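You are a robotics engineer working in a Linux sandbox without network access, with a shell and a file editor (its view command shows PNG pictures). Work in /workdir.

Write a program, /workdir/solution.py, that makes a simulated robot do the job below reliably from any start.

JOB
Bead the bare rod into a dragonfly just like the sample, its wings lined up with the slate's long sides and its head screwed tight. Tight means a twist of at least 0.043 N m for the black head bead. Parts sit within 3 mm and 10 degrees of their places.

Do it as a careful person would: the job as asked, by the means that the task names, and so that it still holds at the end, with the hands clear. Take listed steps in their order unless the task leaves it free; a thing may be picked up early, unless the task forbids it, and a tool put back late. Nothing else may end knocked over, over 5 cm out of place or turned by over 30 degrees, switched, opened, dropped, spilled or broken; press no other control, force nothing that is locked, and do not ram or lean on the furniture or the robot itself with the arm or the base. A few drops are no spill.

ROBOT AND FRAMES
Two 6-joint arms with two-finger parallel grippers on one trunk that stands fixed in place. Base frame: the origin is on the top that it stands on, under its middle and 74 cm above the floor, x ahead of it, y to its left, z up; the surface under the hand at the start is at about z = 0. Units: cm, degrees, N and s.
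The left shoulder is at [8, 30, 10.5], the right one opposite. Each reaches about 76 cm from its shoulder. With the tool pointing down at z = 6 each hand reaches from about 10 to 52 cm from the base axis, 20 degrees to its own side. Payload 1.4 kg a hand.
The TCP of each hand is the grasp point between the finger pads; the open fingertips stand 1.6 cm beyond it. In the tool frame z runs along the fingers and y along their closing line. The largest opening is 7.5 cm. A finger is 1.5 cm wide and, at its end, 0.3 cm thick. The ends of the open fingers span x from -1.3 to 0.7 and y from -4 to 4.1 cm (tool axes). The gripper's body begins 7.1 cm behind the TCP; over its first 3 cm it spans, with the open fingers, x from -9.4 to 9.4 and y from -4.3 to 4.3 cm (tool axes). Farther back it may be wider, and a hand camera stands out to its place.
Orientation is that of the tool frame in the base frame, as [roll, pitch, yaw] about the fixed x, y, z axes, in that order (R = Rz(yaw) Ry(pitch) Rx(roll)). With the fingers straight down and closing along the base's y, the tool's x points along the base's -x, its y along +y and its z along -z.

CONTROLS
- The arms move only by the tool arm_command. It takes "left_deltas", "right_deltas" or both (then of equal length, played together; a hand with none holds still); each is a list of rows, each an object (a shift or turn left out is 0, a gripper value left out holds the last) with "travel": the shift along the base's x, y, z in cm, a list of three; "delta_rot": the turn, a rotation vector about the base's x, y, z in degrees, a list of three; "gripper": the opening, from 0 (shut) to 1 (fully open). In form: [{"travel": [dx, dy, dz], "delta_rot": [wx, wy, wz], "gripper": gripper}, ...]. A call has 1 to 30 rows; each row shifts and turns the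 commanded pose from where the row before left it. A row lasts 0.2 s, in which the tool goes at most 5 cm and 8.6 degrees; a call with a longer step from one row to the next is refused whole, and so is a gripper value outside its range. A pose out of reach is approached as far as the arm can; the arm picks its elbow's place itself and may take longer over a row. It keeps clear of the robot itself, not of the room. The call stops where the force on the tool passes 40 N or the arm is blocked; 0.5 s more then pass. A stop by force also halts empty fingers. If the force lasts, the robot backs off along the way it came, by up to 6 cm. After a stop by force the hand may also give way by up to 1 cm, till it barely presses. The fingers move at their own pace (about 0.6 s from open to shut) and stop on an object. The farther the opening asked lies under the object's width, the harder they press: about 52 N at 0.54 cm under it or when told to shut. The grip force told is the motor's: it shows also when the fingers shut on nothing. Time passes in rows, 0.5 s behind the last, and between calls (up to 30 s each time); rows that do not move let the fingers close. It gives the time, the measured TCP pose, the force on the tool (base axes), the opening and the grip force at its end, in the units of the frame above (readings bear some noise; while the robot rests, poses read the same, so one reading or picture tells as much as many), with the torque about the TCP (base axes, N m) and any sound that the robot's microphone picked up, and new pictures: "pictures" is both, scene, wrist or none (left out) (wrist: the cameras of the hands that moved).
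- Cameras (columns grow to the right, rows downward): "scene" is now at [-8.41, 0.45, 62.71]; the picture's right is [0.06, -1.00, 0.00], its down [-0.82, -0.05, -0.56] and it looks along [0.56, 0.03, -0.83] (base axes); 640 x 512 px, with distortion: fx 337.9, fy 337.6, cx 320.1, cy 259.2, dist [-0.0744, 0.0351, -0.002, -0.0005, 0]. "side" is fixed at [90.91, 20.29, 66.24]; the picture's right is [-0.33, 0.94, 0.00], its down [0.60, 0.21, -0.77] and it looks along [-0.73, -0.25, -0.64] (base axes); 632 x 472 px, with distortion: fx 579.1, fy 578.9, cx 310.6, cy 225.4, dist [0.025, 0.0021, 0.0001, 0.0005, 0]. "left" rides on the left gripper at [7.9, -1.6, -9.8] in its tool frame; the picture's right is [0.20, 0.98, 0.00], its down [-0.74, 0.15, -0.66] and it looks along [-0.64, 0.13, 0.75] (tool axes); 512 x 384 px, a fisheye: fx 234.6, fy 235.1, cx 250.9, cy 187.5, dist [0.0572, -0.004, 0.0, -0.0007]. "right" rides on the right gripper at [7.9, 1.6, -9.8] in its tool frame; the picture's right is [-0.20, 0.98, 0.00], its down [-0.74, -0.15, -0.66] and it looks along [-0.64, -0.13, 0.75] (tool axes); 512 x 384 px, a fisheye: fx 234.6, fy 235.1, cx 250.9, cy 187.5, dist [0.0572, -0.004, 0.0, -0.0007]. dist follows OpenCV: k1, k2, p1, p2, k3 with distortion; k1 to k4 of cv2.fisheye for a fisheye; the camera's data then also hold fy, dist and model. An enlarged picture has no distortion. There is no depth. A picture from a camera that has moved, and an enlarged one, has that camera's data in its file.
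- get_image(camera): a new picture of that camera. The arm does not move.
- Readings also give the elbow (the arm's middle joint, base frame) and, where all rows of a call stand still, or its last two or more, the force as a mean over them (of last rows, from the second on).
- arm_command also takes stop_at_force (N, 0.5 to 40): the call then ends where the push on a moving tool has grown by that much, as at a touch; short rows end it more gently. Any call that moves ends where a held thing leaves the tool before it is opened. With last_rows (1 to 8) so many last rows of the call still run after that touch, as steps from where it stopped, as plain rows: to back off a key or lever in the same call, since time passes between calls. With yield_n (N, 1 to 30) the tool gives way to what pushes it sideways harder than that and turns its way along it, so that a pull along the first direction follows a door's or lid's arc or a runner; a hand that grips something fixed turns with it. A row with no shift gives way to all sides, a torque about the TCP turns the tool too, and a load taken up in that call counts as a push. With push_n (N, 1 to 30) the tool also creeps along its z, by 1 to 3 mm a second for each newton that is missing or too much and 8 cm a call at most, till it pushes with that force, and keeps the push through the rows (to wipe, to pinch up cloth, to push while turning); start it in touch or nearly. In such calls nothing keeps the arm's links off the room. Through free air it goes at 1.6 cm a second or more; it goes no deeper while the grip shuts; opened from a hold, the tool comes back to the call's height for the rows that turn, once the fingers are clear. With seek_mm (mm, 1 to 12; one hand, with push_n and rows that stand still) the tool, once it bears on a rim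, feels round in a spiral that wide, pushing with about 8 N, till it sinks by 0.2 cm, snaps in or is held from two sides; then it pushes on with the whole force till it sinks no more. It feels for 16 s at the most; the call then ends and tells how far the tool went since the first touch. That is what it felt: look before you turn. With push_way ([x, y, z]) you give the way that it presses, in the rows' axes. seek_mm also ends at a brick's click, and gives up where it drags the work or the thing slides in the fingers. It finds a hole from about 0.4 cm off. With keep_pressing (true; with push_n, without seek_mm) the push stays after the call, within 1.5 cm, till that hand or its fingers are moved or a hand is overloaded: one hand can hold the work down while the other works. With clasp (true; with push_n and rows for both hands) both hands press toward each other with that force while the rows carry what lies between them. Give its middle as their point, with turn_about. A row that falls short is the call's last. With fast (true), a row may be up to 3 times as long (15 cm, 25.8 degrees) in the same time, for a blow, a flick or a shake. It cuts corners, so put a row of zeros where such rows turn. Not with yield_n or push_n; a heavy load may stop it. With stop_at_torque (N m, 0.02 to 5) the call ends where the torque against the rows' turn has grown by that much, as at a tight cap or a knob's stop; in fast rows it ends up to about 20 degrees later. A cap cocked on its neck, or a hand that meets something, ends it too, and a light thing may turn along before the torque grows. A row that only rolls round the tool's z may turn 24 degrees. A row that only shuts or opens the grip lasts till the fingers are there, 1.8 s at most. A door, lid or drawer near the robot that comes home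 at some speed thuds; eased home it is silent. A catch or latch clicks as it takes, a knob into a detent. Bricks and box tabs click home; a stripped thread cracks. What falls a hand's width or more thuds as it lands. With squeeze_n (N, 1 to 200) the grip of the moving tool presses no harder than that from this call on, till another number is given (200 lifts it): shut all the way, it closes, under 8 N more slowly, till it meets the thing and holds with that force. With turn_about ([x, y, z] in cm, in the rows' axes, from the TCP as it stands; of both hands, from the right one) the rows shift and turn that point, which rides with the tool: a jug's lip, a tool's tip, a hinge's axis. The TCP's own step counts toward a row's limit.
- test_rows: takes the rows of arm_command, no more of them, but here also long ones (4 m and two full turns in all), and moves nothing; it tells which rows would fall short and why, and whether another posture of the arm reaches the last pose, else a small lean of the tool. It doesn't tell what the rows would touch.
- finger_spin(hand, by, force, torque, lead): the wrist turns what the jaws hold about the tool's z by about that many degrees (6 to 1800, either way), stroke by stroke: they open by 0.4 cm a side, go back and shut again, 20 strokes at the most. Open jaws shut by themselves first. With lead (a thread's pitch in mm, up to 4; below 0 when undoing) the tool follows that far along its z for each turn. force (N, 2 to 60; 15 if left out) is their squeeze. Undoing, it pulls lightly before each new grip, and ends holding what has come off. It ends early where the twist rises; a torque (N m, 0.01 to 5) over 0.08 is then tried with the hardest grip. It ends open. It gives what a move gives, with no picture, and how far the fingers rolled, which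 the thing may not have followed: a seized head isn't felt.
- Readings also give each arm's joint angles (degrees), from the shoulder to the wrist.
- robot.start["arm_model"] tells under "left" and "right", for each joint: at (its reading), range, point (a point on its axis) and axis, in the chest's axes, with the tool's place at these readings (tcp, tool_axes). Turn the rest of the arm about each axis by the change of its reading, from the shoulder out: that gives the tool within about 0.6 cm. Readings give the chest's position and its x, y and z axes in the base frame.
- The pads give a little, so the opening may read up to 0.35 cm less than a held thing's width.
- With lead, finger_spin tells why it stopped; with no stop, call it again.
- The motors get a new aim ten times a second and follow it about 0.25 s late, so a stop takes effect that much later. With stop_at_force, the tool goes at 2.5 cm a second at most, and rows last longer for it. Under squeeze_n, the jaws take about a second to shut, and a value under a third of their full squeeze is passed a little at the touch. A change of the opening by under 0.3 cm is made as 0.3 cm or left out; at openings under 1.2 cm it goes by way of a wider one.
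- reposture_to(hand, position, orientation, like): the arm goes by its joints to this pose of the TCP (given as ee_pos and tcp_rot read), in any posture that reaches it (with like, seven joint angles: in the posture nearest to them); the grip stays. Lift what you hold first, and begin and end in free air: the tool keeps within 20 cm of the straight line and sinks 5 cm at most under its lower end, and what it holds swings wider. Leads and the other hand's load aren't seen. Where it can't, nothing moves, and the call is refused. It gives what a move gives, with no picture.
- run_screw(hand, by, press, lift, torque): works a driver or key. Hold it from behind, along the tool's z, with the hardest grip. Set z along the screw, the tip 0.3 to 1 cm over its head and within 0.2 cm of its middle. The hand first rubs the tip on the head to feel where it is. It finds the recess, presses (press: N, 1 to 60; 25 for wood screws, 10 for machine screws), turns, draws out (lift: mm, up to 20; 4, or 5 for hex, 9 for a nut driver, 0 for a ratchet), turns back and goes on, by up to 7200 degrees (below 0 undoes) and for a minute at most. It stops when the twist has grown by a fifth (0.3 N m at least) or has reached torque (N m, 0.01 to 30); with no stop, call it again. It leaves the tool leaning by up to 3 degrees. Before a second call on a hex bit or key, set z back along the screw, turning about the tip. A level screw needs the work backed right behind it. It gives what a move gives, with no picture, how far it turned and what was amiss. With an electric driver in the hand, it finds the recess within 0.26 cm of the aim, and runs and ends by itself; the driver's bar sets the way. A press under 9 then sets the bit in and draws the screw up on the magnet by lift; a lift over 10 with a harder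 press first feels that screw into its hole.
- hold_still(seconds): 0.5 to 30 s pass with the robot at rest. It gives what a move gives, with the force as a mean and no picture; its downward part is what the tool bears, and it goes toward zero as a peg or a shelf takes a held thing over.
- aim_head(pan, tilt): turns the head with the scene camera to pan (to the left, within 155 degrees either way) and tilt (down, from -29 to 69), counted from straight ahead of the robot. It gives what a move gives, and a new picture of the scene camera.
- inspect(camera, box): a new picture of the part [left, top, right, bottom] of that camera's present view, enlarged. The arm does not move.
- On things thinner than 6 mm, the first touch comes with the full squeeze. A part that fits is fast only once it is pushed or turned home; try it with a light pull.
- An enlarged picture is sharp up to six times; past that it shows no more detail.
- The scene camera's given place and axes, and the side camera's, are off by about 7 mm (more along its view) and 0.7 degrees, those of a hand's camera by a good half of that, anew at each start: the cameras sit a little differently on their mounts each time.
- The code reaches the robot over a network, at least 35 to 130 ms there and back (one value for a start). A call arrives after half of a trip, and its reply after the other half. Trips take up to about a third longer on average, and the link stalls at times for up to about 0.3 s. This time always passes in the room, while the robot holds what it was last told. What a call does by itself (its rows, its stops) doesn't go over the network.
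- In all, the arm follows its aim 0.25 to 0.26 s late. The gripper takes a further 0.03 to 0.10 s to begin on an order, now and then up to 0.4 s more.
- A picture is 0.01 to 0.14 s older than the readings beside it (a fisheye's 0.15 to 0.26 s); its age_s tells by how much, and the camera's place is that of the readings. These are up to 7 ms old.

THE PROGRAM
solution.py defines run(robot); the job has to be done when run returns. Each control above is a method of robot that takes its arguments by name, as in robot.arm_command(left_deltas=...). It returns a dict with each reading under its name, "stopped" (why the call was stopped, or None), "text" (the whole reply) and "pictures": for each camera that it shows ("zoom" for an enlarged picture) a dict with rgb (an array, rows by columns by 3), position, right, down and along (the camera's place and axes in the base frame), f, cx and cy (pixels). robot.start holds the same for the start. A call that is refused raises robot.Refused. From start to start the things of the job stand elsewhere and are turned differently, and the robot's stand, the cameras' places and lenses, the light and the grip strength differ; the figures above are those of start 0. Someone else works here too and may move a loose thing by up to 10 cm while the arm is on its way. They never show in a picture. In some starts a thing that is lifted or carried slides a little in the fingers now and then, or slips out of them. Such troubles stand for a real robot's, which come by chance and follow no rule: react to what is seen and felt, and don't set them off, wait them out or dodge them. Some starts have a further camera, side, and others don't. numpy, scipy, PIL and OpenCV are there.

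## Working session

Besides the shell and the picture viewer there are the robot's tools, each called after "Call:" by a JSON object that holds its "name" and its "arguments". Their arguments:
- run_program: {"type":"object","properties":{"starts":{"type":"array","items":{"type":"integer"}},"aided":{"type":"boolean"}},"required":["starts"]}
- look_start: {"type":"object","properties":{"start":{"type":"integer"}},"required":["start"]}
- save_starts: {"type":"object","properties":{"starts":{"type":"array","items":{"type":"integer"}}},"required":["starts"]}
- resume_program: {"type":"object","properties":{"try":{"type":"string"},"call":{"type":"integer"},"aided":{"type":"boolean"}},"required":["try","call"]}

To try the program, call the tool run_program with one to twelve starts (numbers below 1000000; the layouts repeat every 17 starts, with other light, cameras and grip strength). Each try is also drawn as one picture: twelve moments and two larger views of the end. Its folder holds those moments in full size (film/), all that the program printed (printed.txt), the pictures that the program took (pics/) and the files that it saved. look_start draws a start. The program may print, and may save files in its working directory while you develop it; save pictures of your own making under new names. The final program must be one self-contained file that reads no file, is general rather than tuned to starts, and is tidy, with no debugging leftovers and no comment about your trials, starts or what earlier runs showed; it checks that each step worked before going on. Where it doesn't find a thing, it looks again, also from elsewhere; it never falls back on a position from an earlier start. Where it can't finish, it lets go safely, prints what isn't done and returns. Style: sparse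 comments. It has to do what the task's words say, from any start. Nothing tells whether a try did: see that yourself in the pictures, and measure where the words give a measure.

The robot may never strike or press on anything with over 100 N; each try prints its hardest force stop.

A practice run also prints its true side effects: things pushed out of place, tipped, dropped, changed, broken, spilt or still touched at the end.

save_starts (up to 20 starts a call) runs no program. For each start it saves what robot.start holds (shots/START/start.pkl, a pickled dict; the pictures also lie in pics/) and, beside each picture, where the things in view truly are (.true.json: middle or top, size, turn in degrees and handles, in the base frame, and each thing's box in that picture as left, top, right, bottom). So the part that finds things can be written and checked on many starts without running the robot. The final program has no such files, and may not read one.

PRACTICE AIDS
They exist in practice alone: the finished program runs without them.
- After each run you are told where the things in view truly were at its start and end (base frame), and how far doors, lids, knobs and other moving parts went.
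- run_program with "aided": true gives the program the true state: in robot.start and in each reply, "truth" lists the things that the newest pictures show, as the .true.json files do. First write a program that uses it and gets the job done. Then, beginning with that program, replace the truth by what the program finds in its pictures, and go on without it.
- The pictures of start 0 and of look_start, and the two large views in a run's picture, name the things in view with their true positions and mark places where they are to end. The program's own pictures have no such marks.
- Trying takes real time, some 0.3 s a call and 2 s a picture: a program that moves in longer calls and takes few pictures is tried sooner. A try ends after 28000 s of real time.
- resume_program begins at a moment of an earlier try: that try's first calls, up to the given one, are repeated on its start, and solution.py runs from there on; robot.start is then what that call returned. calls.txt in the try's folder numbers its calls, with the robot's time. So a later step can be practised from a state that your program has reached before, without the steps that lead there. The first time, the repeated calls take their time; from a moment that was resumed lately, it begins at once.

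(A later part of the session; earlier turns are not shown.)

View /workdir/v/m.png

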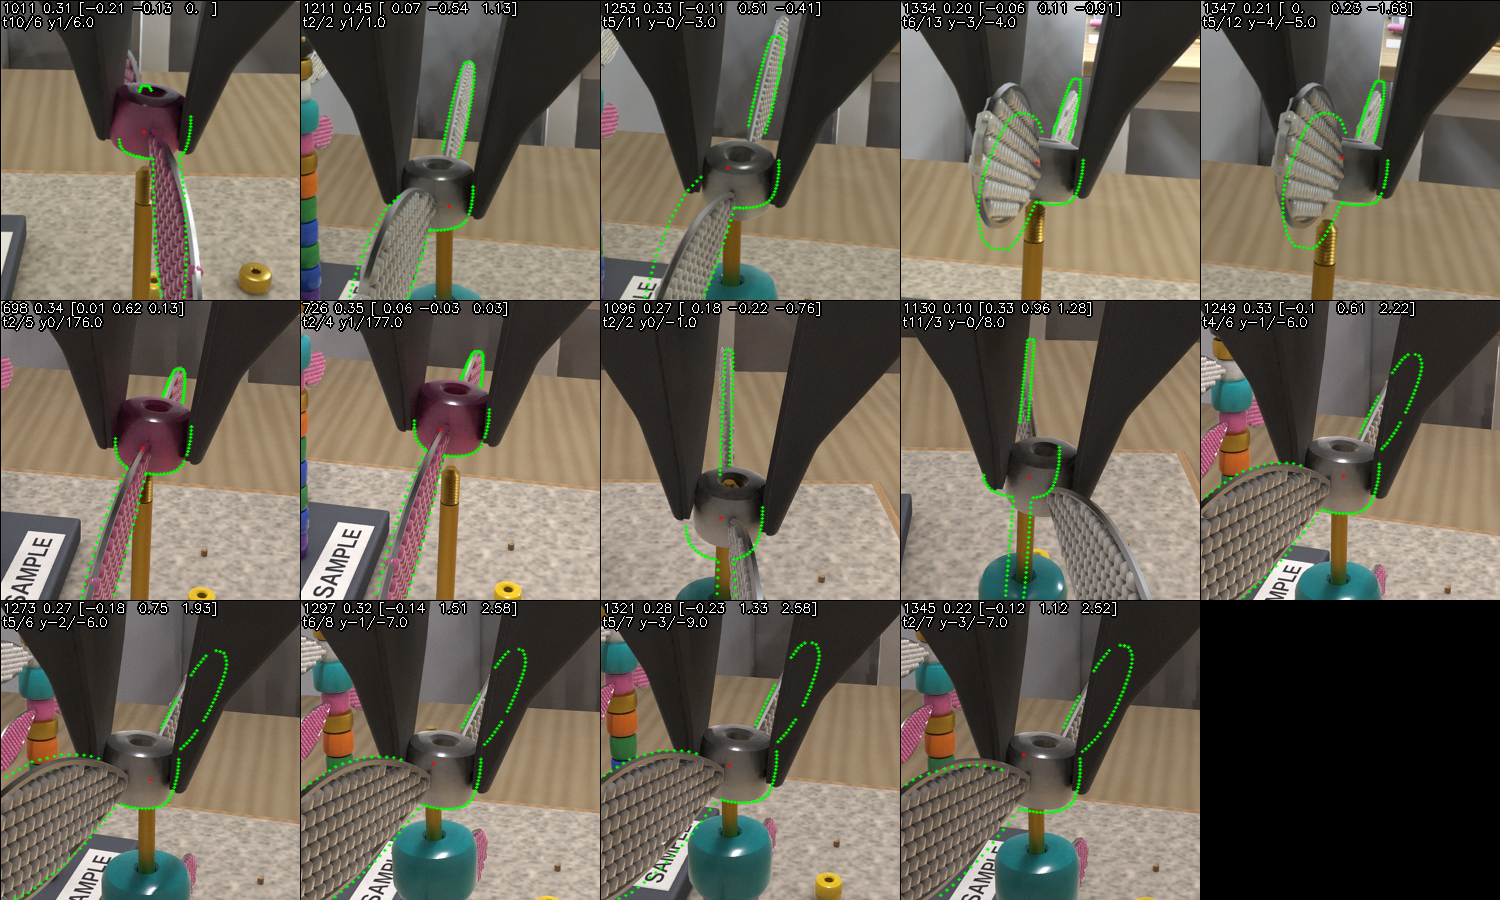

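```bash
cd /workdir; ls; wc -l src/*.py exp/*.py; cat src/a_geom.py
```

```text
__pycache__
an1.py
an2.py
an3.py
an4.py
an5.py
an6.py
an7.py
an8.py
build.py
dbg.py
dev0.py
ed.py
exp
fake.py
fits.py
kin0.py
lay.py
lib.py
mont.py
mos.py
pics
plot.py
runs
shots
show.py
solution.py
src
start0
t1.py
t10.py
t11.py
t12.py
t13.py
t14.py
t15.py
t16.py
t17.py
t18.py
t2.py
t3.py
t4.py
t5.py
t6.py
t7.py
t8.py
t9.py
v
  130 src/a_geom.py
  366 src/b_vision.py
  225 src/c_arm.py
  194 src/d_survey.py
   98 src/e_room.py
  126 src/f_bench.py
  229 src/g_grasp.py
  140 src/h_thread.py
   80 src/j_run.py
   21 exp/common.py
   31 exp/e1.py
   29 exp/e2.py
   33 exp/e3.py
   38 exp/e4.py
   50 exp/e5.py
    6 exp/e6.py
   18 exp/e7.py
   29 exp/e8.py
   10 exp/nohead.py
   42 exp/proto.py
   76 exp/trace.py
 1971 total
"""Threads beads and wings on the bare rod as on the sample, and screws the head on."""
from dataclasses import dataclass

import cv2
import numpy as np
from scipy.optimize import least_squares
from scipy.sparse.csgraph import dijkstra
from scipy.spatial.distance import cdist
from scipy.spatial.transform import Rotation

# ---------------------------------------------------------------- geometry (cm, degrees)

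X, Y, Z = np.eye(3)
norm = np.linalg.norm


def unit(v):
    v = np.asarray(v, float)
    return v / (norm(v, axis=-1, keepdims=True) + 1e-12)


def turn(vector):
    return Rotation.from_rotvec(vector, degrees=True).as_matrix()


def turn_of(matrix):
    return Rotation.from_matrix(matrix).as_rotvec(degrees=True)


def turn_between(a, b):
    return turn(unit(np.cross(a, b)) * angle(a, b))


def angle(a, b):
    return np.degrees(np.arccos(np.clip(np.sum(unit(a) * unit(b), -1), -1, 1)))


def bearing(v):
    return np.degrees(np.arctan2(v[1], v[0]))


def heading(degrees):
    return turn(Z * degrees) @ X


def wrap(degrees, period=360):
    return (degrees + period / 2) % period - period / 2


def attitude(azimuth, tilt, roll=0):
    """Tool axes for fingers that lean forward by tilt, toward azimuth."""
    return turn(Z * azimuth) @ turn(-Y * tilt) @ np.diag([-1., 1, -1]) @ turn(Z * roll)


@dataclass
class Pose:
    p: np.ndarray
    R: np.ndarray

    def __matmul__(self, other):
        return Pose(self.out(other.p), self.R @ other.R)

    def out(self, points):
        return np.asarray(points) @ self.R.T + self.p

    def into(self, points):
        return (np.asarray(points) - self.p) @ self.R

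    def inverse(self):
        return Pose(-self.p @ self.R, self.R.T)

    def shifted(self, by):
        return Pose(self.p + by, self.R)

    def turned(self, R, about):
        return Pose(about + R @ (self.p - about), R @ self.R)


class Chain:
    """Kinematics of one arm, for many postures at once."""
    USED = [0, 1, 3, 4, 5, 6]

    def __init__(self, model, chest):
        self.at = np.array(model['at'])[self.USED]
        self.low, self.high = np.array(model['range'], float)[self.USED].T + [[3], [-3]]
        self.low[2] = 22
        self.points = chest.out(np.array(model['point'])[self.USED])
        self.axes = unit(np.array(model['axis'])[self.USED]) @ chest.R.T
        self.skews = np.array([np.cross(np.eye(3), a) for a in self.axes])
        self.tool = chest @ Pose(np.array(model['tcp']), turn(turn_of(np.array(model['tool_axes']).T)))
        self.base = self.points[0]

    def forward(self, q):
        """Tool places, tool axes, joint places and joint axes."""
        a = np.radians(np.atleast_2d(q) - self.at)[:, :, None, None]
        steps = np.eye(3) + np.sin(a) * self.skews + (1 - np.cos(a)) * (self.skews @ self.skews)
        R, t = np.tile(np.eye(3), (len(a), 1, 1)), np.zeros((len(a), 3))
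        joints, axes = [], []
        for i in range(6):
            joints.append(R @ self.points[i] + t)
            axes.append(R @ self.axes[i])
            R = R @ steps[:, i]
            t = joints[-1] - R @ self.points[i]
        return R @ self.tool.p + t, R @ self.tool.R, np.stack(joints, 1), np.stack(axes, 1)

    def pose(self, q):
        p, R, _, _ = self.forward(q)
        return Pose(p[0], R[0])

    def solve(self, poses, seed=None):
        """Joint angles for each pose, and whether they reach it."""
        goal_p, goal_R = np.array([g.p for g in poses]), np.array([g.R for g in poses])
        q = np.zeros((len(poses), 6)) + ([0, 35, 75, 40, 90, 0] if seed is None else seed)
        if seed is None:
            wrists = goal_p + goal_R @ self.tool.into(self.points[5]) - self.base
            q[:, 0] = self.at[0] + self.axes[0, 2] * bearing(wrists.T)
        left, busy = np.zeros(len(q)), np.arange(len(q))
        for _ in range(30):
            p, R, joints, axes = self.forward(q[busy])
            error = np.hstack([goal_p[busy] - p, 20 * np.radians(turn_of(goal_R[busy] @ R.transpose(0, 2, 1)))])
            left[busy] = norm(error, axis=1)
            Jt = np.concatenate([np.cross(axes, p[:, None] - joints), 20 * axes], 2)
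            step = np.degrees(np.linalg.solve(Jt @ Jt.transpose(0, 2, 1) + 0.2 * np.eye(6), Jt @ error[..., None]))[..., 0]
            step *= 20 / np.maximum(20, np.abs(step).max(1, keepdims=True))
            q[busy] = np.clip(q[busy] + step, self.low, self.high)
            busy = busy[left[busy] > 0.002]
            if not len(busy):
                break
        return q, left < 0.05
```

```bash
cd /workdir; cat src/b_vision.py
```

```text
# ---------------------------------------------------------------- the things, and how to see them


@dataclass(eq=False)
class Shape:
    """A convex solid about its middle. Its colour is a hue with a spread, 'dark', 'pale', 'beaded' or 'cool'."""
    name: str
    points: np.ndarray
    colour: object
    blades: tuple = ()

    def __post_init__(self):
        self.radius, self.height = self.points[:, 0].max(), np.ptp(self.points[:, 2])
        self.whole = self  # of wings, the shape whose silhouette takes in the blades as well as the hub


def lathe(profile):
    radii, heights = np.array(profile).T
    rings = np.exp(2j * np.pi * np.arange(48) / 48) * radii[:, None]
    return np.c_[rings.real.ravel(), rings.imag.ravel(), np.repeat(heights, 48)]


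def block(size):
    return (np.array(list(np.ndindex(2, 2, 2))) - 0.5) * size


def barrel(name, diameter, height, colour):
    r, h = diameter / 2, height / 2
    half = [(0.975 * r, 0.45 * h), (0.91 * r, 0.81 * h), (0.84 * r, 0.94 * h), (0.72 * r, h)]
    return Shape(name, lathe([(r, 0)] + half + [(a, -b) for a, b in half]), colour)


def wing_pair(name, colour, blade_colour, spans, tops, bottoms):
    blade = np.array([(x, y, z) for edge in (tops, bottoms) for x, z in zip(spans, edge) for y in (-0.08, 0.08)])
    hub = barrel(name, 1.5, 1.2, colour)
    hub.blades = tuple(Shape('blade', blade * [side, 1, 1], colour) for side in (1, -1))
    hub.whole = Shape(name, hub.points, blade_colour, hub.blades)
    return hub


def rod_shape(length):
    """The rod's free length, below its tip."""
    return Shape('rod', lathe([(0.2, -length), (0.2, -0.18), (0.07, 0)]), (43, 11))


SHAPES = {s.name: s for s in (
    barrel('purple', 1.3, 1.6, (275, 22)), barrel('blue', 1.5, 1.4, (225, 16)), barrel('green', 1.5, 1.4, (118, 26)),
    barrel('orange', 1.7, 1.4, (23, 9)), barrel('gold', 1.8, 1.0, (44, 9)), barrel('teal', 2.2, 1.6, (176, 20)),
    barrel('red', 1.5, 1.4, (2, 9)), barrel('yellow', 1.5, 1.4, (44, 9)),
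    wing_pair('pink', (335, 15), (335, 15), (0.75, 1.8, 2.6, 3.4, 4.1, 4.75, 5.2, 5.35),
              (0.12, 0.27, 0.34, 0.31, 0.15, -0.16, -0.6, -0.9), (-0.17, -0.85, -1.3, -1.58, -1.68, -1.6, -1.38, -1.15)),
    wing_pair('white', 'pale', 'beaded', (0.75, 1.75, 2.65, 3.6, 4.5, 5.3, 5.9, 6.35, 6.55),
              (0.13, 0.66, 1.08, 1.39, 1.57, 1.58, 1.44, 1.2, 1), (-0.17, -0.32, -0.42, -0.42, -0.31, -0.07, 0.22, 0.55, 0.8)),
    Shape('head', lathe([(0.62, -1), (0.96, -0.78), (1.08, -0.3), (1.1, 0.05), (1.06, 0.4), (0.86, 0.83), (0.3, 1.02)]),
          'dark'))}
HEAD = SHAPES['head']
BELT_DOTS, BELT_RADIUS, BELT_HEIGHT = 22, 1.11, 0.05
BOARD_SIZE, SLATE_SIZE = np.array([62, 29, 1.0]), np.array([11, 8, 1.25])
SLATE_TOP, ROD_LENGTH, THREAD_LENGTH = 2.8, 15.2, 0.6
FELT = Shape('felt', block([60.4, 27.4, 0]), 'cool')
SLATE = Shape('slate', block(SLATE_SIZE) - Z * SLATE_SIZE / 2, 'cool')
BOARD = Shape('board', block(BOARD_SIZE) - Z * BOARD_SIZE / 2, None)
PIN, POST = barrel('pin', 0.4, 0.6, None), barrel('post', 1.5, 1.8, None)


def axes_along(axis):
    return turn_between(Z, axis + 1e-9 * X)


class View:
    """A picture with its camera: pose.R holds the right, down and forward axes."""

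    def __init__(self, picture, pose=None):
        self.rgb = np.asarray(picture['rgb'], np.float32) / 255
        self.pose = pose or camera_pose(picture)
        self.f = np.array([picture['f'], picture.get('fy', picture['f'])])
        self.centre = np.array([picture['cx'], picture['cy']], float)
        self.model, self.dist = picture.get('model'), picture.get('dist')
        self.size = np.array(self.rgb.shape[1::-1])
        smooth = cv2.GaussianBlur(self.rgb, (0, 0), 0.9)
        self.hsv = cv2.cvtColor(smooth, cv2.COLOR_RGB2HSV)
        self.lab = cv2.cvtColor(smooth, cv2.COLOR_RGB2Lab) * np.float32([0.7, 1, 1])
        self.likenesses = {}

    def pixels(self, points):
        local = self.pose.into(points)
        flat, k = local[..., :2] / np.maximum(local[..., 2:], 1e-3), self.dist
        r = norm(flat, axis=-1, keepdims=True) + 1e-9
        if self.model == 'fisheye':
            a = np.arctan(r)
            flat = flat / r * a * np.polyval([*k[::-1], 1], a * a)
        elif self.model:
            flat = flat * np.polyval([k[4], k[1], k[0], 1], np.minimum(r * r, 2))
        return flat * self.f + self.centre

    def on_level(self, pixels, z):
        """Where the rays through pixels of an enlarged picture reach the height z."""
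        flat = (np.asarray(pixels) - self.centre) / self.f
        rays = flat @ self.pose.R.T[:2] + self.pose.R[:, 2]
        return self.pose.p + rays * (z - self.pose.p[2]) / rays[..., 2:]

    def around(self, point, reach):
        """The part of an enlarged picture within reach of a point."""
        half = reach * self.scale_at(point)
        low = np.clip(self.pixels(point) - half, 0, self.size - 8).astype(int)
        cx, cy = self.centre - low
        rgb = self.rgb[low[1]:low[1] + int(2 * half), low[0]:low[0] + int(2 * half)]
        return View({'rgb': rgb * 255, 'f': self.f[0], 'cx': cx, 'cy': cy}, self.pose)

    def scale_at(self, point):
        return self.f[0] / self.pose.into(point)[2]

    def likeness(self, shape):
        """How well each pixel fits the shape's colour, from 0 to 1."""
        if shape.colour not in self.likenesses:
            hue, saturation, value = self.hsv.transpose(2, 0, 1)
            if shape.colour == 'dark':
                fit = np.clip(1.4 - value / 0.45, 0, 1) * np.clip(1.5 - saturation * value / 0.12, 0, 1)
            elif shape.colour == 'pale':
                fit = np.clip(1.2 - saturation / 0.4, 0, 1) * np.clip(value / 0.15 - 1, 0, 1)
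            elif shape.colour == 'beaded':
                disc, shade = cv2.getStructuringElement(cv2.MORPH_ELLIPSE, (11, 11)), np.log(value + 0.1)
                grain = cv2.morphologyEx(shade, cv2.MORPH_CLOSE, disc) - cv2.morphologyEx(shade, cv2.MORPH_OPEN, disc)
                fit = np.clip(cv2.morphologyEx(grain, cv2.MORPH_CLOSE, disc) / 0.3, 0, 1) * np.clip(2 - saturation / 0.2, 0, 1)
            elif shape.colour == 'cool':
                fit = cv2.blur(np.log((self.rgb[..., 2] + 0.05) / (self.rgb[..., 0] + 0.05)), (3, 3))
            else:
                fit = saturation * np.exp(-0.5 * np.square((wrap(hue - shape.colour[0]) / shape.colour[1]) ** 2))
                fit *= np.clip(saturation * value / 0.03 - 0.4, 0, 1)
            self.likenesses[shape.colour] = fit.astype(np.float32)
        return self.likenesses[shape.colour]


def camera_pose(picture):
    axes = np.array([picture[k] for k in ('right', 'down', 'along')]).T
    return Pose(np.array(picture['position'], float), turn(turn_of(axes)))


def sample(image, pixels):
    pixels = np.asarray(pixels, np.float32)
    return cv2.remap(image, pixels[..., 0], pixels[..., 1], cv2.INTER_LINEAR, borderMode=cv2.BORDER_REPLICATE)


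def rim(view, solid, pose, count):
    """Points on a convex solid's silhouette, with their outward normals in the picture."""
    points = pose.out(solid.points)
    pixels = view.pixels(points)
    hull = cv2.convexHull(pixels.astype(np.float32), returnPoints=False)[:, 0]
    hull = np.r_[hull, hull[0]]
    sides = np.diff(pixels[hull], axis=0)
    lengths = norm(sides, axis=1)
    if solid.name == 'rod':
        low = solid.points[hull, 2] < -0.3
        lengths = lengths * np.where(low[1:] & low[:-1], 0, np.where(low[1:] | low[:-1], 1, 1 + 1.5 * solid.height))
    ends = np.r_[0, np.cumsum(lengths + 1e-9)]
    where = np.interp((np.arange(count) + 0.5) / count * ends[-1], ends, np.arange(len(hull)))
    i, share = where.astype(int), where[:, None] % 1
    return points[hull[i]] * (1 - share) + points[hull[i + 1]] * share, unit(sides[i, ::-1] * [1, -1])


def outline(view, shape, pose, hidden=None, count=72):
    """The part of the shape's silhouette that is in sight."""
    rims = [rim(view, solid, pose, count) for solid in (shape, *shape.blades * (shape.whole is shape))]
    spots, normals = map(np.vstack, zip(*rims))
    pixels = view.pixels(spots)
    seen = np.all((pixels > 2) & (pixels < view.size - 3), axis=1)
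    if len(rims) > 1:
        beyond = pixels @ normals.T - np.sum(pixels * normals, 1)
        seen &= beyond.reshape(len(spots), len(rims), count).max(2).min(1) > -0.5
    if hidden:
        seen &= ~hidden(spots - pose.p)
    return (spots[seen], normals[seen]) if seen.sum() > 12 else (spots, normals)


def strength(gradient):
    return gradient / (gradient + 1.5)


def search(view, shape, guess, reach, hidden=None, depths=(1,), pitches=(0,), count=2):
    """The best few places for the shape within reach of the guess, across the line of sight."""
    shrink = min(1, 22 / view.scale_at(guess.p) * (2 if shape.name == 'rod' else 1))
    lab, colour = (cv2.resize(a, None, fx=shrink, fy=shrink, interpolation=cv2.INTER_AREA)
                   for a in (view.lab, view.likeness(shape)))
    lab = cv2.GaussianBlur(lab, (0, 0), 0.7)
    gx, gy = cv2.Sobel(lab, -1, 1, 0) / 8, cv2.Sobel(lab, -1, 0, 1) / 8
    slopes = [norm(gx * float(np.cos(a)) + gy * float(np.sin(a)), axis=2) for a in np.arange(8) * np.pi / 8]
    edges = [strength(np.maximum(slopes[k] - slopes[k - 4], 0)) for k in range(8)]
    half = int(reach * view.scale_at(guess.p) * shrink) + 2
    grid = np.dstack(np.meshgrid(*[np.arange(-half, half + 1, dtype=np.float32)] * 2))

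    def window(image, pixel):
        shift = np.float32([[1, 0, pixel[0] - half], [0, 1, pixel[1] - half]])
        return cv2.warpAffine(image, shift, grid.shape[:2], flags=cv2.INTER_LINEAR | cv2.WARP_INVERSE_MAP)

    poses = [Pose(view.pose.p + (guess.p - view.pose.p) * depth, guess.R @ turn(Y * pitch))
             for depth in depths for pitch in pitches]
    scores = []
    for pose in poses:
        spots, normals = outline(view, shape, pose, hidden, 48)
        pixels = (view.pixels(spots) + 0.5) * shrink - 0.5
        total = sum(window(edges[round(bearing(n) / 22.5) % 8], p) + window(colour, p - 2 * n)
                    - 0.7 * window(colour, p + 2 * n) for p, n in zip(pixels, normals))
        scores.append(total / len(spots) - 0.12 * (norm(grid, axis=2) / half) ** 2)
    scores, found = np.array(scores), []
    for _ in range(count):
        k, row, column = np.unravel_index(scores.argmax(), scores.shape)
        offset = grid[row, column]
        found.append(poses[k].shifted(view.pose.R[:, :2] @ offset / shrink / view.scale_at(poses[k].p)))
        scores[:, norm(grid - offset, axis=2) < 5] = -9
    return found


def find_edges(view, shape, pixels, normals, span):
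    """For each silhouette pixel: how far out the likeliest edge lies, and how clear it is."""
    steps = np.arange(-span - 3, span + 3.1, 0.5)
    line = pixels[:, None] + normals[:, None] * steps[:, None]
    side = normals[:, None, ::-1] * [1.5, -1.5]
    lab, colour = (sum(sample(a, line + k * side) for k in (-1, 0, 1)) / 3 for a in (view.lab, view.likeness(shape)))
    slope = norm(lab[:, 7:-5] - lab[:, 5:-7], axis=2)
    fall = colour[:, :-12] - colour[:, 12:]
    gate = np.clip(0.6 + 2 * fall, 0.1, 1) if shape.colour in ('dark', 'pale', 'beaded') else np.clip(0.12 + 3 * fall, 0.02, 1)
    steps = steps[6:-6]
    best = (np.sqrt(slope) * gate * np.exp(-0.4 * (steps / span) ** 2)).argmax(1)
    rows = np.arange(len(best))
    return steps[best], strength(slope[rows, best]) * gate[rows, best] * (np.abs(steps[best]) < span)


def refine(view, shape, start, prior, depth_spread, lean_spread, hidden=None, slack=0.06):
    """Fits the silhouette to the picture's edges. Gives the pose and the share of it that they confirm."""
    sight = unit(prior.p - view.pose.p)
    pull = np.zeros((4, 6))
    pull[0, :3], pull[1:, 3:] = sight / depth_spread, (prior.R / np.radians(lean_spread)).T
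    pose, rough = start, max(2.0, round(slack * view.scale_at(start.p)))
    for span in (1.5 * rough, rough, rough, 3, 2.5, 2.5):
        spots, normals = outline(view, shape, pose, hidden)
        pixels = view.pixels(spots)
        gaps, clarity = find_edges(view, shape, pixels, normals, span)
        by_shift = np.stack([np.sum((view.pixels(spots + 0.01 * e) - pixels) * normals, 1) for e in (X, Y, Z)], 1) * 100
        J = np.hstack([by_shift, np.cross(spots - pose.p, by_shift)])
        astray = pull @ np.r_[prior.p - pose.p, np.radians(turn_of(prior.R @ pose.R.T))]
        step = np.zeros(6)
        for width in (span, span / 2, span / 3):
            weight = 0.6 * np.sqrt(clarity) / (1 + ((gaps - J @ step) / width) ** 2)
            step = np.linalg.lstsq(np.vstack([J * weight[:, None], pull]), np.r_[gaps * weight, astray], rcond=None)[0]
        pose = Pose(pose.p + step[:3], turn(np.degrees(step[3:])) @ pose.R)
    return pose, np.mean(clarity * np.exp(-((gaps - J @ step) / 1.6) ** 2))


def tint(view, shape, pose, hidden=None):
    """The mean colour likeness inside the silhouette."""
    spots, normals = outline(view, shape, pose, hidden)
    inward = normals[:, None] * np.array([[0.2], [0.4], [0.6]]) * min(shape.radius, 0.6) * view.scale_at(pose.p)
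    return float(sample(view.likeness(shape), view.pixels(spots)[:, None] - inward).mean())


def on_belt(angles, heights=0):
    ring = BELT_RADIUS * np.exp(1j * np.radians(angles))
    return np.stack(np.broadcast_arrays(ring.real, ring.imag, BELT_HEIGHT + heights), -1)


def fit_belt(view, start, prior, depth_spread, lean_spread):
    """The head's pose from its belt of gold dots, with a dot on its x axis, and the number of dots that fit."""
    pitch, pose, sight = 360 / BELT_DOTS, start, unit(start.p - view.pose.p)
    for _ in range(2):
        angles = bearing(pose.into(view.pose.p)) + np.arange(-68, 68.1, 0.5)
        heights = np.arange(-0.45, 0.45, 0.01)
        pixels = view.pixels(pose.out(on_belt(angles, heights[:, None])))
        strip = sample(view.lab[..., 2], pixels)
        peaks = cv2.GaussianBlur(strip, (0, 0), 6, sigmaY=8) - cv2.GaussianBlur(strip, (0, 0), 16, sigmaY=8)
        tops = (peaks == cv2.dilate(peaks, np.ones((181, 41)))) & (peaks > max(0.5, 0.25 * peaks.max()))
        tops[:, :18] = tops[:, -18:] = False
        rows, columns = np.nonzero(tops)
        if len(rows) < 4:
            return start, 0
        beat = np.exp(2j * np.pi * angles[columns] / pitch - ((angles[columns] - angles.mean()) / 30) ** 2)
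        phase = np.angle(beat.sum()) / 2 / np.pi * pitch
        dots = on_belt(np.round((angles[columns] - phase) / pitch) * pitch)
        base, scale = pose @ Pose(0 * Z, turn(Z * phase)), view.scale_at(pose.p)

        def moved(x):
            return Pose(base.p + x[:3], turn(x[3:]) @ base.R)

        def misfit(x):
            trial = moved(x)
            return np.r_[(view.pixels(trial.out(dots)) - pixels[rows, columns]).ravel() / scale / 0.012,
                         np.cross(trial.p - start.p, sight) / 0.04, (trial.p - prior.p) @ sight / depth_spread,
                         np.cross(trial.R[:, 2], prior.R[:, 2]) / np.radians(lean_spread)]

        fit = least_squares(misfit, np.zeros(6), loss='cauchy', f_scale=2, x_scale=[1, 1, 1, 50, 50, 50])
        pose, count = moved(fit.x), int(np.sum(norm(fit.fun[:2 * len(dots)].reshape(-1, 2), axis=1) < 3))
    return (pose, count) if count >= 4 else (start, 0)


def locate(view, shape, guess, reach, depth_spread, lean_spread, hidden=None):
    """The shape's pose near the guess, and a score from 0 to 1."""
    span = depth_spread / norm(guess.p - view.pose.p)
    depths = 1 + 0.05 * np.arange(-round(span / 0.035), round(span / 0.035) + 1) if shape.name != 'rod' else (1,)
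    pitches = np.linspace(-1.5, 1.5, 7) * np.max(lean_spread) if shape.blades and shape.whole is shape else (0,)
    fits = []
    for start in search(view, shape, guess, reach, hidden, depths, pitches):
        pose, score = refine(view, shape, start, guess, depth_spread, lean_spread, hidden)
        score *= min(1, tint(view, shape, pose, hidden) / 0.3)
        if shape is HEAD and view.scale_at(pose.p) > 40:
            pose, dots = fit_belt(view, pose, guess, depth_spread, lean_spread)
            score += 0.04 * dots
        fits.append((pose, score))
    return max(fits, key=lambda fit: fit[1])


def hole_contrast(view, shape, pose):
    """How much darker the middle of the end that faces the camera is than the ring around it."""
    eye = unit(pose.into(view.pose.p))
    end = np.sign(eye[2]) * shape.height / 2
    inner, outer = (sample(view.hsv[..., 2], view.pixels(pose.out(lathe([(r, end)])))[None]) for r in (0.1, 0.45))
    return (1 - np.median(inner) / (np.median(outer) + 0.01)) * min(1, abs(eye[2]) / 0.35)


def belt_contrast(view, pose):
    angles = bearing(pose.into(view.pose.p)) + np.arange(-70, 70, 2.0)
    rows = sample(view.lab[..., 2], view.pixels(pose.out(on_belt(angles, np.array([[-0.3], [0], [0.3]])))))
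    return np.clip(np.clip(rows[1] - np.maximum(rows[0], rows[2]), -15, 15).mean() / 8, 0, 1)


def agreement(view, shape, pose):
    """How well edges and colours bear the silhouette out just where it is."""
    spots, normals = outline(view, shape, pose, count=48)
    pixels, step = view.pixels(spots)[None], max(1, view.scale_at(pose.p) / 25)

    def change(image, way):
        return sample(image, pixels + step * way)[0] - sample(image, pixels - step * way)[0]

    slope = norm(change(view.lab, normals), axis=1) - norm(change(view.lab, normals[:, ::-1] * [1, -1]), axis=1)
    return np.mean(strength(np.maximum(slope, 0) / 2) - change(view.likeness(shape), 2 * normals))


def wing_direction(view, shape, hub, yaws=np.arange(-90, 90, 1.5)):
    """The hub's pose, turned about its axis until the blades fit, and how well they do."""
    poses = [hub @ Pose(0 * Z, turn(Z * yaw)) for yaw in yaws]
    scores = [np.mean([agreement(view, blade, pose) for blade in shape.blades]) for pose in poses]
    return poses[np.argmax(scores)], max(scores) - np.median(scores)


def rivals(shape):
    return [other for other in SHAPES.values() if other.colour == shape.colour]


def identify(view, shape, expected, reach, depth_spread, lean_spread):
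    """The pose of a loose bead that may stand, lean or lie, and its score."""
    axes = [Z] + [heading(a) for a in range(0, 180, 30)] + [unit(heading(a) + 1.3 * Z) for a in range(0, 360, 90)]
    fits = []
    for guess in [expected] + [Pose(expected.p, axes_along(axis)) for axis in axes if angle(axis, expected.R[:, 2]) > 10]:
        start = search(view, shape, guess, reach, count=1)[0]
        pose, score = refine(view, shape, start, guess, depth_spread, lean_spread if guess is expected else 10)
        marks = belt_contrast(view, pose) if shape is HEAD else hole_contrast(view, shape, pose)
        score = (score + 0.4 * marks) * min(1, tint(view, shape, pose) / 0.3)
        fits.append((pose, score + (0.12 if guess is expected else -0.08 * (0.3 < abs(pose.R[2, 2]) < 0.97))))
    return max(fits, key=lambda fit: fit[1])


def at_rest(pose):
    """The pose with its axis set exactly upright or level, where it nearly is."""
    axis = pose.R[:, 2]
    for exact in (Z, -Z, unit(axis * [1, 1, 0])):
        if angle(axis, exact) < 18:
            return pose.turned(turn_between(axis, exact), pose.p)
    return pose
```

```bash
cd /workdir; cat src/c_arm.py
```

```text
# ---------------------------------------------------------------- one arm

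FULL_OPENING = 7.5
CORNER = np.array([0.7, 0, 1.6])  # the fingertips' lowest edge when the tool leans forward
FINGER_OUTLINE = np.array([[-0.7, 0, 0], [0, 0, 0], [0, 0.11, 0], [0, 0.16, 0.06], [0, 0.24, 0.07], [0, 0.31, 0.02],
                           [0, 0.36, -0.12]])
STICTION = np.array([0.42, 1.3, 0.72, 0.9, 0.72, 0.7])  # how far a joint's command has to lead it
ROCKING = np.outer(np.repeat(np.linspace(1.4, 0.8, 9) * (-1) ** np.arange(9), 2), STICTION * [1, -1, 1, 1, 1, 1])


class Setback(Exception):
    """A step didn't work; it takes a fresh look before going on."""


class Arm:
    def __init__(self, robot, name):
        self.robot, self.name, self.side = robot, name, 1 if name == 'left' else -1
        start = robot.start
        chest = Pose(np.array(start['chest position']), np.array(start['chest axes']).T)
        self.chain = Chain(start['arm_model'][name], chest)
        self.lean = np.eye(3)  # true tool axes in the axes that the motors tell
        self.lean_spread = np.eye(3) * 4.0 ** 2
        self.read(start)
        self.aim, self.aim_doubt = self.q.copy(), np.full(6, 0.3)  # where the last command would rest, friction apart
        self.lens = View(start['pictures'][name])
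        self.mount = self.told.inverse() @ self.lens.pose
        self.load = None  # the part in the jaws, posed in the tool's frame
        self.watching, self.rod_offsets = False, {False: np.zeros(3), True: np.zeros(3)}

    def read(self, reply):
        def value(key):
            return np.array(reply[f'{self.name}_{key}'])

        self.told = Pose(value('ee_pos'), Rotation.from_euler('xyz', value('tcp_rot'), degrees=True).as_matrix())
        self.q = value('joint angles')[Chain.USED]
        self.width = float(value('width'))
        self.force, self.torque = value('wrist_force'), value('wrist_torque')

    @property
    def tool(self):
        return Pose(self.told.p, self.told.R @ self.lean)

    @property
    def rod_offset(self):
        """From where the head camera sees the rod to where this hand does, from near by or from its watching place."""
        return self.rod_offsets[self.watching]

    @rod_offset.setter
    def rod_offset(self, offset):
        self.rod_offsets[self.watching] = offset

    def solve(self, poses, seed=None):
        return self.chain.solve([Pose(g.p, g.R @ self.lean.T) for g in poses], seed)

    def slack(self, q):
        return np.minimum(q - self.chain.low, self.chain.high - q).min(-1)

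    def bearing_of(self, point):
        return bearing(point - self.chain.base)

    def distance_of(self, point):
        return norm((point - self.chain.base)[..., :2], axis=-1)

    def learn_vertical(self, seen, spread, sight=None):
        """Corrects the tool's axes by a direction that is truly upright; with sight, only about that line."""
        axes = np.array([X, Y] if sight is None else [unit(sight * [1, 1, 0])])
        H = axes @ self.tool.R
        self.lean_spread += np.eye(3) * 0.3 ** 2
        gain = self.lean_spread @ H.T @ np.linalg.inv(H @ self.lean_spread @ H.T + np.eye(len(H)) * spread ** 2)
        self.lean = self.lean @ turn(gain @ axes @ turn_of(turn_between(seen, Z)))
        self.lean_spread -= gain @ H @ self.lean_spread

    def play(self, postures, opening=None, **options):
        """Commands the postures, one to a row. False where a torque stop ended it."""
        postures = np.array(postures)
        for first in range(0, len(postures), 30):
            part = postures[first:first + 30]
            p, R, _, _ = self.chain.forward(np.vstack([self.aim, part]))
            turns = turn_of(R[1:] @ R[:-1].transpose(0, 2, 1))
            rows = [{'travel': a.tolist(), 'delta_rot': b.tolist()} for a, b in zip(np.diff(p, axis=0), turns)]
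            if opening is not None:
                rows[0]['gripper'] = float(np.clip(opening / FULL_OPENING, 0, 1))
            reply = self.robot.arm_command(**{f'{self.name}_deltas': rows}, **options)
            self.read(reply)
            stopped = reply['stopped'] or 'out of reach' * ('out of reach' in reply['text'])
            self.aim_doubt += 1 if stopped else 0.005 + (0.01 * norm(part[-1] - self.aim)) ** 2
            self.aim = self.q.copy() if stopped else part[-1]
            if 'torque grew' in stopped:
                return False
            if stopped:
                raise Setback(f'the {self.name} arm was held up: {stopped}')
        return True

    def follow(self, path, speed=3.5, **options):
        """Goes through the postures at speed (cm a row), leading each joint by its friction."""
        path = np.vstack([self.q, path])
        fine = np.vstack([np.linspace(a, b, 12, endpoint=False) for a, b in zip(path, path[1:])] + [path[-1:]])
        p, R, _, _ = self.chain.forward(fine)
        turns = norm(turn_of(R[1:] @ R[:-1].transpose(0, 2, 1)), axis=1)
        clock = np.r_[0, np.cumsum(np.maximum(norm(np.diff(p, axis=0), axis=1) / speed, turns / 5) + 1e-6)]
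        count = int(np.ceil(clock[-1])) + 2
        pace = np.minimum(1, np.minimum(np.arange(count) + 1, count - np.arange(count)) / 3)
        ticks = np.cumsum(pace) / pace.sum() * clock[-1]
        rows = np.stack([np.interp(ticks, clock, column) for column in fine.T], 1)
        way = np.clip(np.diff(np.vstack([self.q, rows]), axis=0) / pace[:, None] * pace.sum() / 0.4, -1, 1)
        led = rows + way * STICTION
        arrived = self.play(self.short_steps([*led, led[-1], led[-1], rows[-1]]), **options)
        self.correct_aim(0.5, arrived & (np.abs(way[-1]) == 1))
        return arrived

    def correct_aim(self, scatter, moved=True):
        """Commands are relative, so where the joints come to rest shows how the true aim differs."""
        gain = moved * self.aim_doubt / (self.aim_doubt + scatter ** 2)
        self.aim = self.aim + gain * np.clip(self.q - self.aim, -3, 3)
        self.aim_doubt *= 1 - gain

    def short_steps(self, postures):
        p, R, _, _ = self.chain.forward(np.vstack([self.aim, postures]))
        sizes = np.maximum(norm(np.diff(p, axis=0), axis=1) / 4.7,
                           norm(turn_of(R[1:] @ R[:-1].transpose(0, 2, 1)), axis=1) / 8.2)
        return np.vstack([np.linspace(a, b, int(size) + 2)[1:] for a, b, size in zip([self.aim, *postures], postures, sizes)])

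    def glide(self, goal, speed=1.5, **options):
        """Goes in a straight line, as far as the arm reaches."""
        start = self.tool
        twist = turn_of(goal.R @ start.R.T)
        shares = np.linspace(0, 1, int(norm(goal.p - start.p) / 2 + norm(twist) / 8) + 2)[1:]
        path, _ = self.solve([Pose(start.p + s * (goal.p - start.p), turn(s * twist) @ start.R) for s in shares], self.q)
        self.follow(path, speed, **options)

    def settle(self, goal, across, height, tries, point=CORNER):
        """Rocks the joints about their goal, less and less, so that friction can't hold them off it."""
        q = self.solve([goal], self.q)[0][0]
        for _ in range(tries):
            miss = goal.out(point) - self.tool.out(point)
            if norm(miss[:2]) < across and abs(miss[2]) < height and norm(turn_of(goal.R @ self.tool.R.T)) < 2:
                break
            lag = np.outer(np.clip(0.85 - np.arange(len(ROCKING)) / 7, 0, 1), self.q - q)
            self.play(self.short_steps([*(q + lag + ROCKING), q]))
            self.correct_aim(0.2)

    def shoulder_sweep(self, point):
        """How the point shifts for one degree of the shoulder."""
        _, _, joints, axes = self.chain.forward(self.q)
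        return np.radians(np.cross(axes[0, 1], point - joints[0, 1]))

    def sink(self, depth, boost=0):
        """Lowers the hand by the shoulder alone, which keeps it from straying sideways."""
        change = np.eye(6)[1] * -depth / self.shoulder_sweep(self.tool.p)[2]
        led = self.q + change + np.sign(change) * STICTION * (1 + boost)
        self.play(self.short_steps([led, led, led, self.q + change]))

    def press_down(self, force):
        self.play([self.aim] * 12, push_n=force, push_way=[0, 0, -1], keep_pressing=True)
        self.aim_doubt += 4

    def grip(self, opening, squeeze=200):
        self.play([self.aim] * 2, opening, squeeze_n=squeeze)

    def look(self, point, zoom=6):
        self.lens.pose = self.tool @ self.mount
        return enlarge(self.robot, self.name, self.lens, point, np.array([512, 512]) / zoom)

    def cover(self, middle, camera):
        """Tells which points, given from the middle of a thing in the jaws, the fingers hide from the camera."""
        tool, half = self.tool, self.width / 2
        eye = tool.into(camera)

        def hidden(offsets):
            points = middle + offsets @ tool.R
            covered = (offsets[:, 2] > 0.3) & (norm(offsets, axis=1) < 1.4) & (half < 1.25)  # between closed fingers the top is in deep shade
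            for y in (-half - 0.4, -half, half, half + 0.4):
                share = (y - points[:, 1]) / (eye[1] - points[:, 1] + 1e-9)
                x, _, z = (points + share[:, None] * (eye - points) - CORNER).T
                covered |= (share > 0) & (x < 0.1) & (z < 0.1) & (x > 1.1 * z - 1.3)
            return covered

        return hidden

    def calibrate(self):
        """Finds the camera's place on the hand from the two fingertips."""
        tips, found = [CORNER + side * self.width / 2 * Y for side in (-1, 1)], []
        for tip in tips:
            view = self.look(self.tool.out(tip))
            view.pose = self.mount
            found.append((view, find_fingertip(view, tip)))
        if any(pixel is None for _, pixel in found):
            return False

        def moved(x):
            return Pose(self.mount.p + x[:3], turn(x[3:]) @ self.mount.R)

        def misfit(x):
            for view, _ in found:
                view.pose = moved(x)
            return np.concatenate([view.pixels(tip) - pixel for tip, (view, pixel) in zip(tips, found)] + [x / 0.4])

        x = least_squares(misfit, np.zeros(6)).x
        if norm(x[:3]) > 2.3 or norm(x[3:]) > 2.5:
            return False
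        self.mount = moved(x)
        return True


def enlarge(robot, camera, lens, point, size):
    size = np.minimum(size, lens.size)
    middle = np.clip(lens.pixels(point), size / 2, lens.size - size / 2)
    box = np.r_[middle - size / 2, middle + size / 2].round().astype(int).tolist()
    return View(robot.inspect(camera=camera, box=box)['pictures']['zoom'], lens.pose)


def find_fingertip(view, tip):
    """The pixel where the pad's edge meets the end of the dark finger."""
    side = np.sign(tip[1])
    corners = view.pixels(tip + FINGER_OUTLINE * [1, side, 1])
    value, origin = view.hsv[..., 2] * 70, view.pixels(tip)
    gx, gy = cv2.Sobel(value, -1, 1, 0) / 8, cv2.Sobel(value, -1, 0, 1) / 8
    grid = np.dstack(np.meshgrid(*[np.arange(-180, 181)] * 2))
    votes = []
    for a, b in zip(corners, corners[1:]):
        normal = side * unit(b - a)[::-1] * [1, -1]
        rise = strength(np.maximum(gx * normal[0] + gy * normal[1], 0)).astype(np.float32)
        votes += [sample(rise, grid + pixel) for pixel in np.linspace(a, b, int(norm(b - a) ** 0.6) + 2)[1:-1]]
    votes = np.mean(votes, 0)
    return origin + grid.reshape(-1, 2)[votes.argmax()] if votes.max() > 0.3 else None
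```

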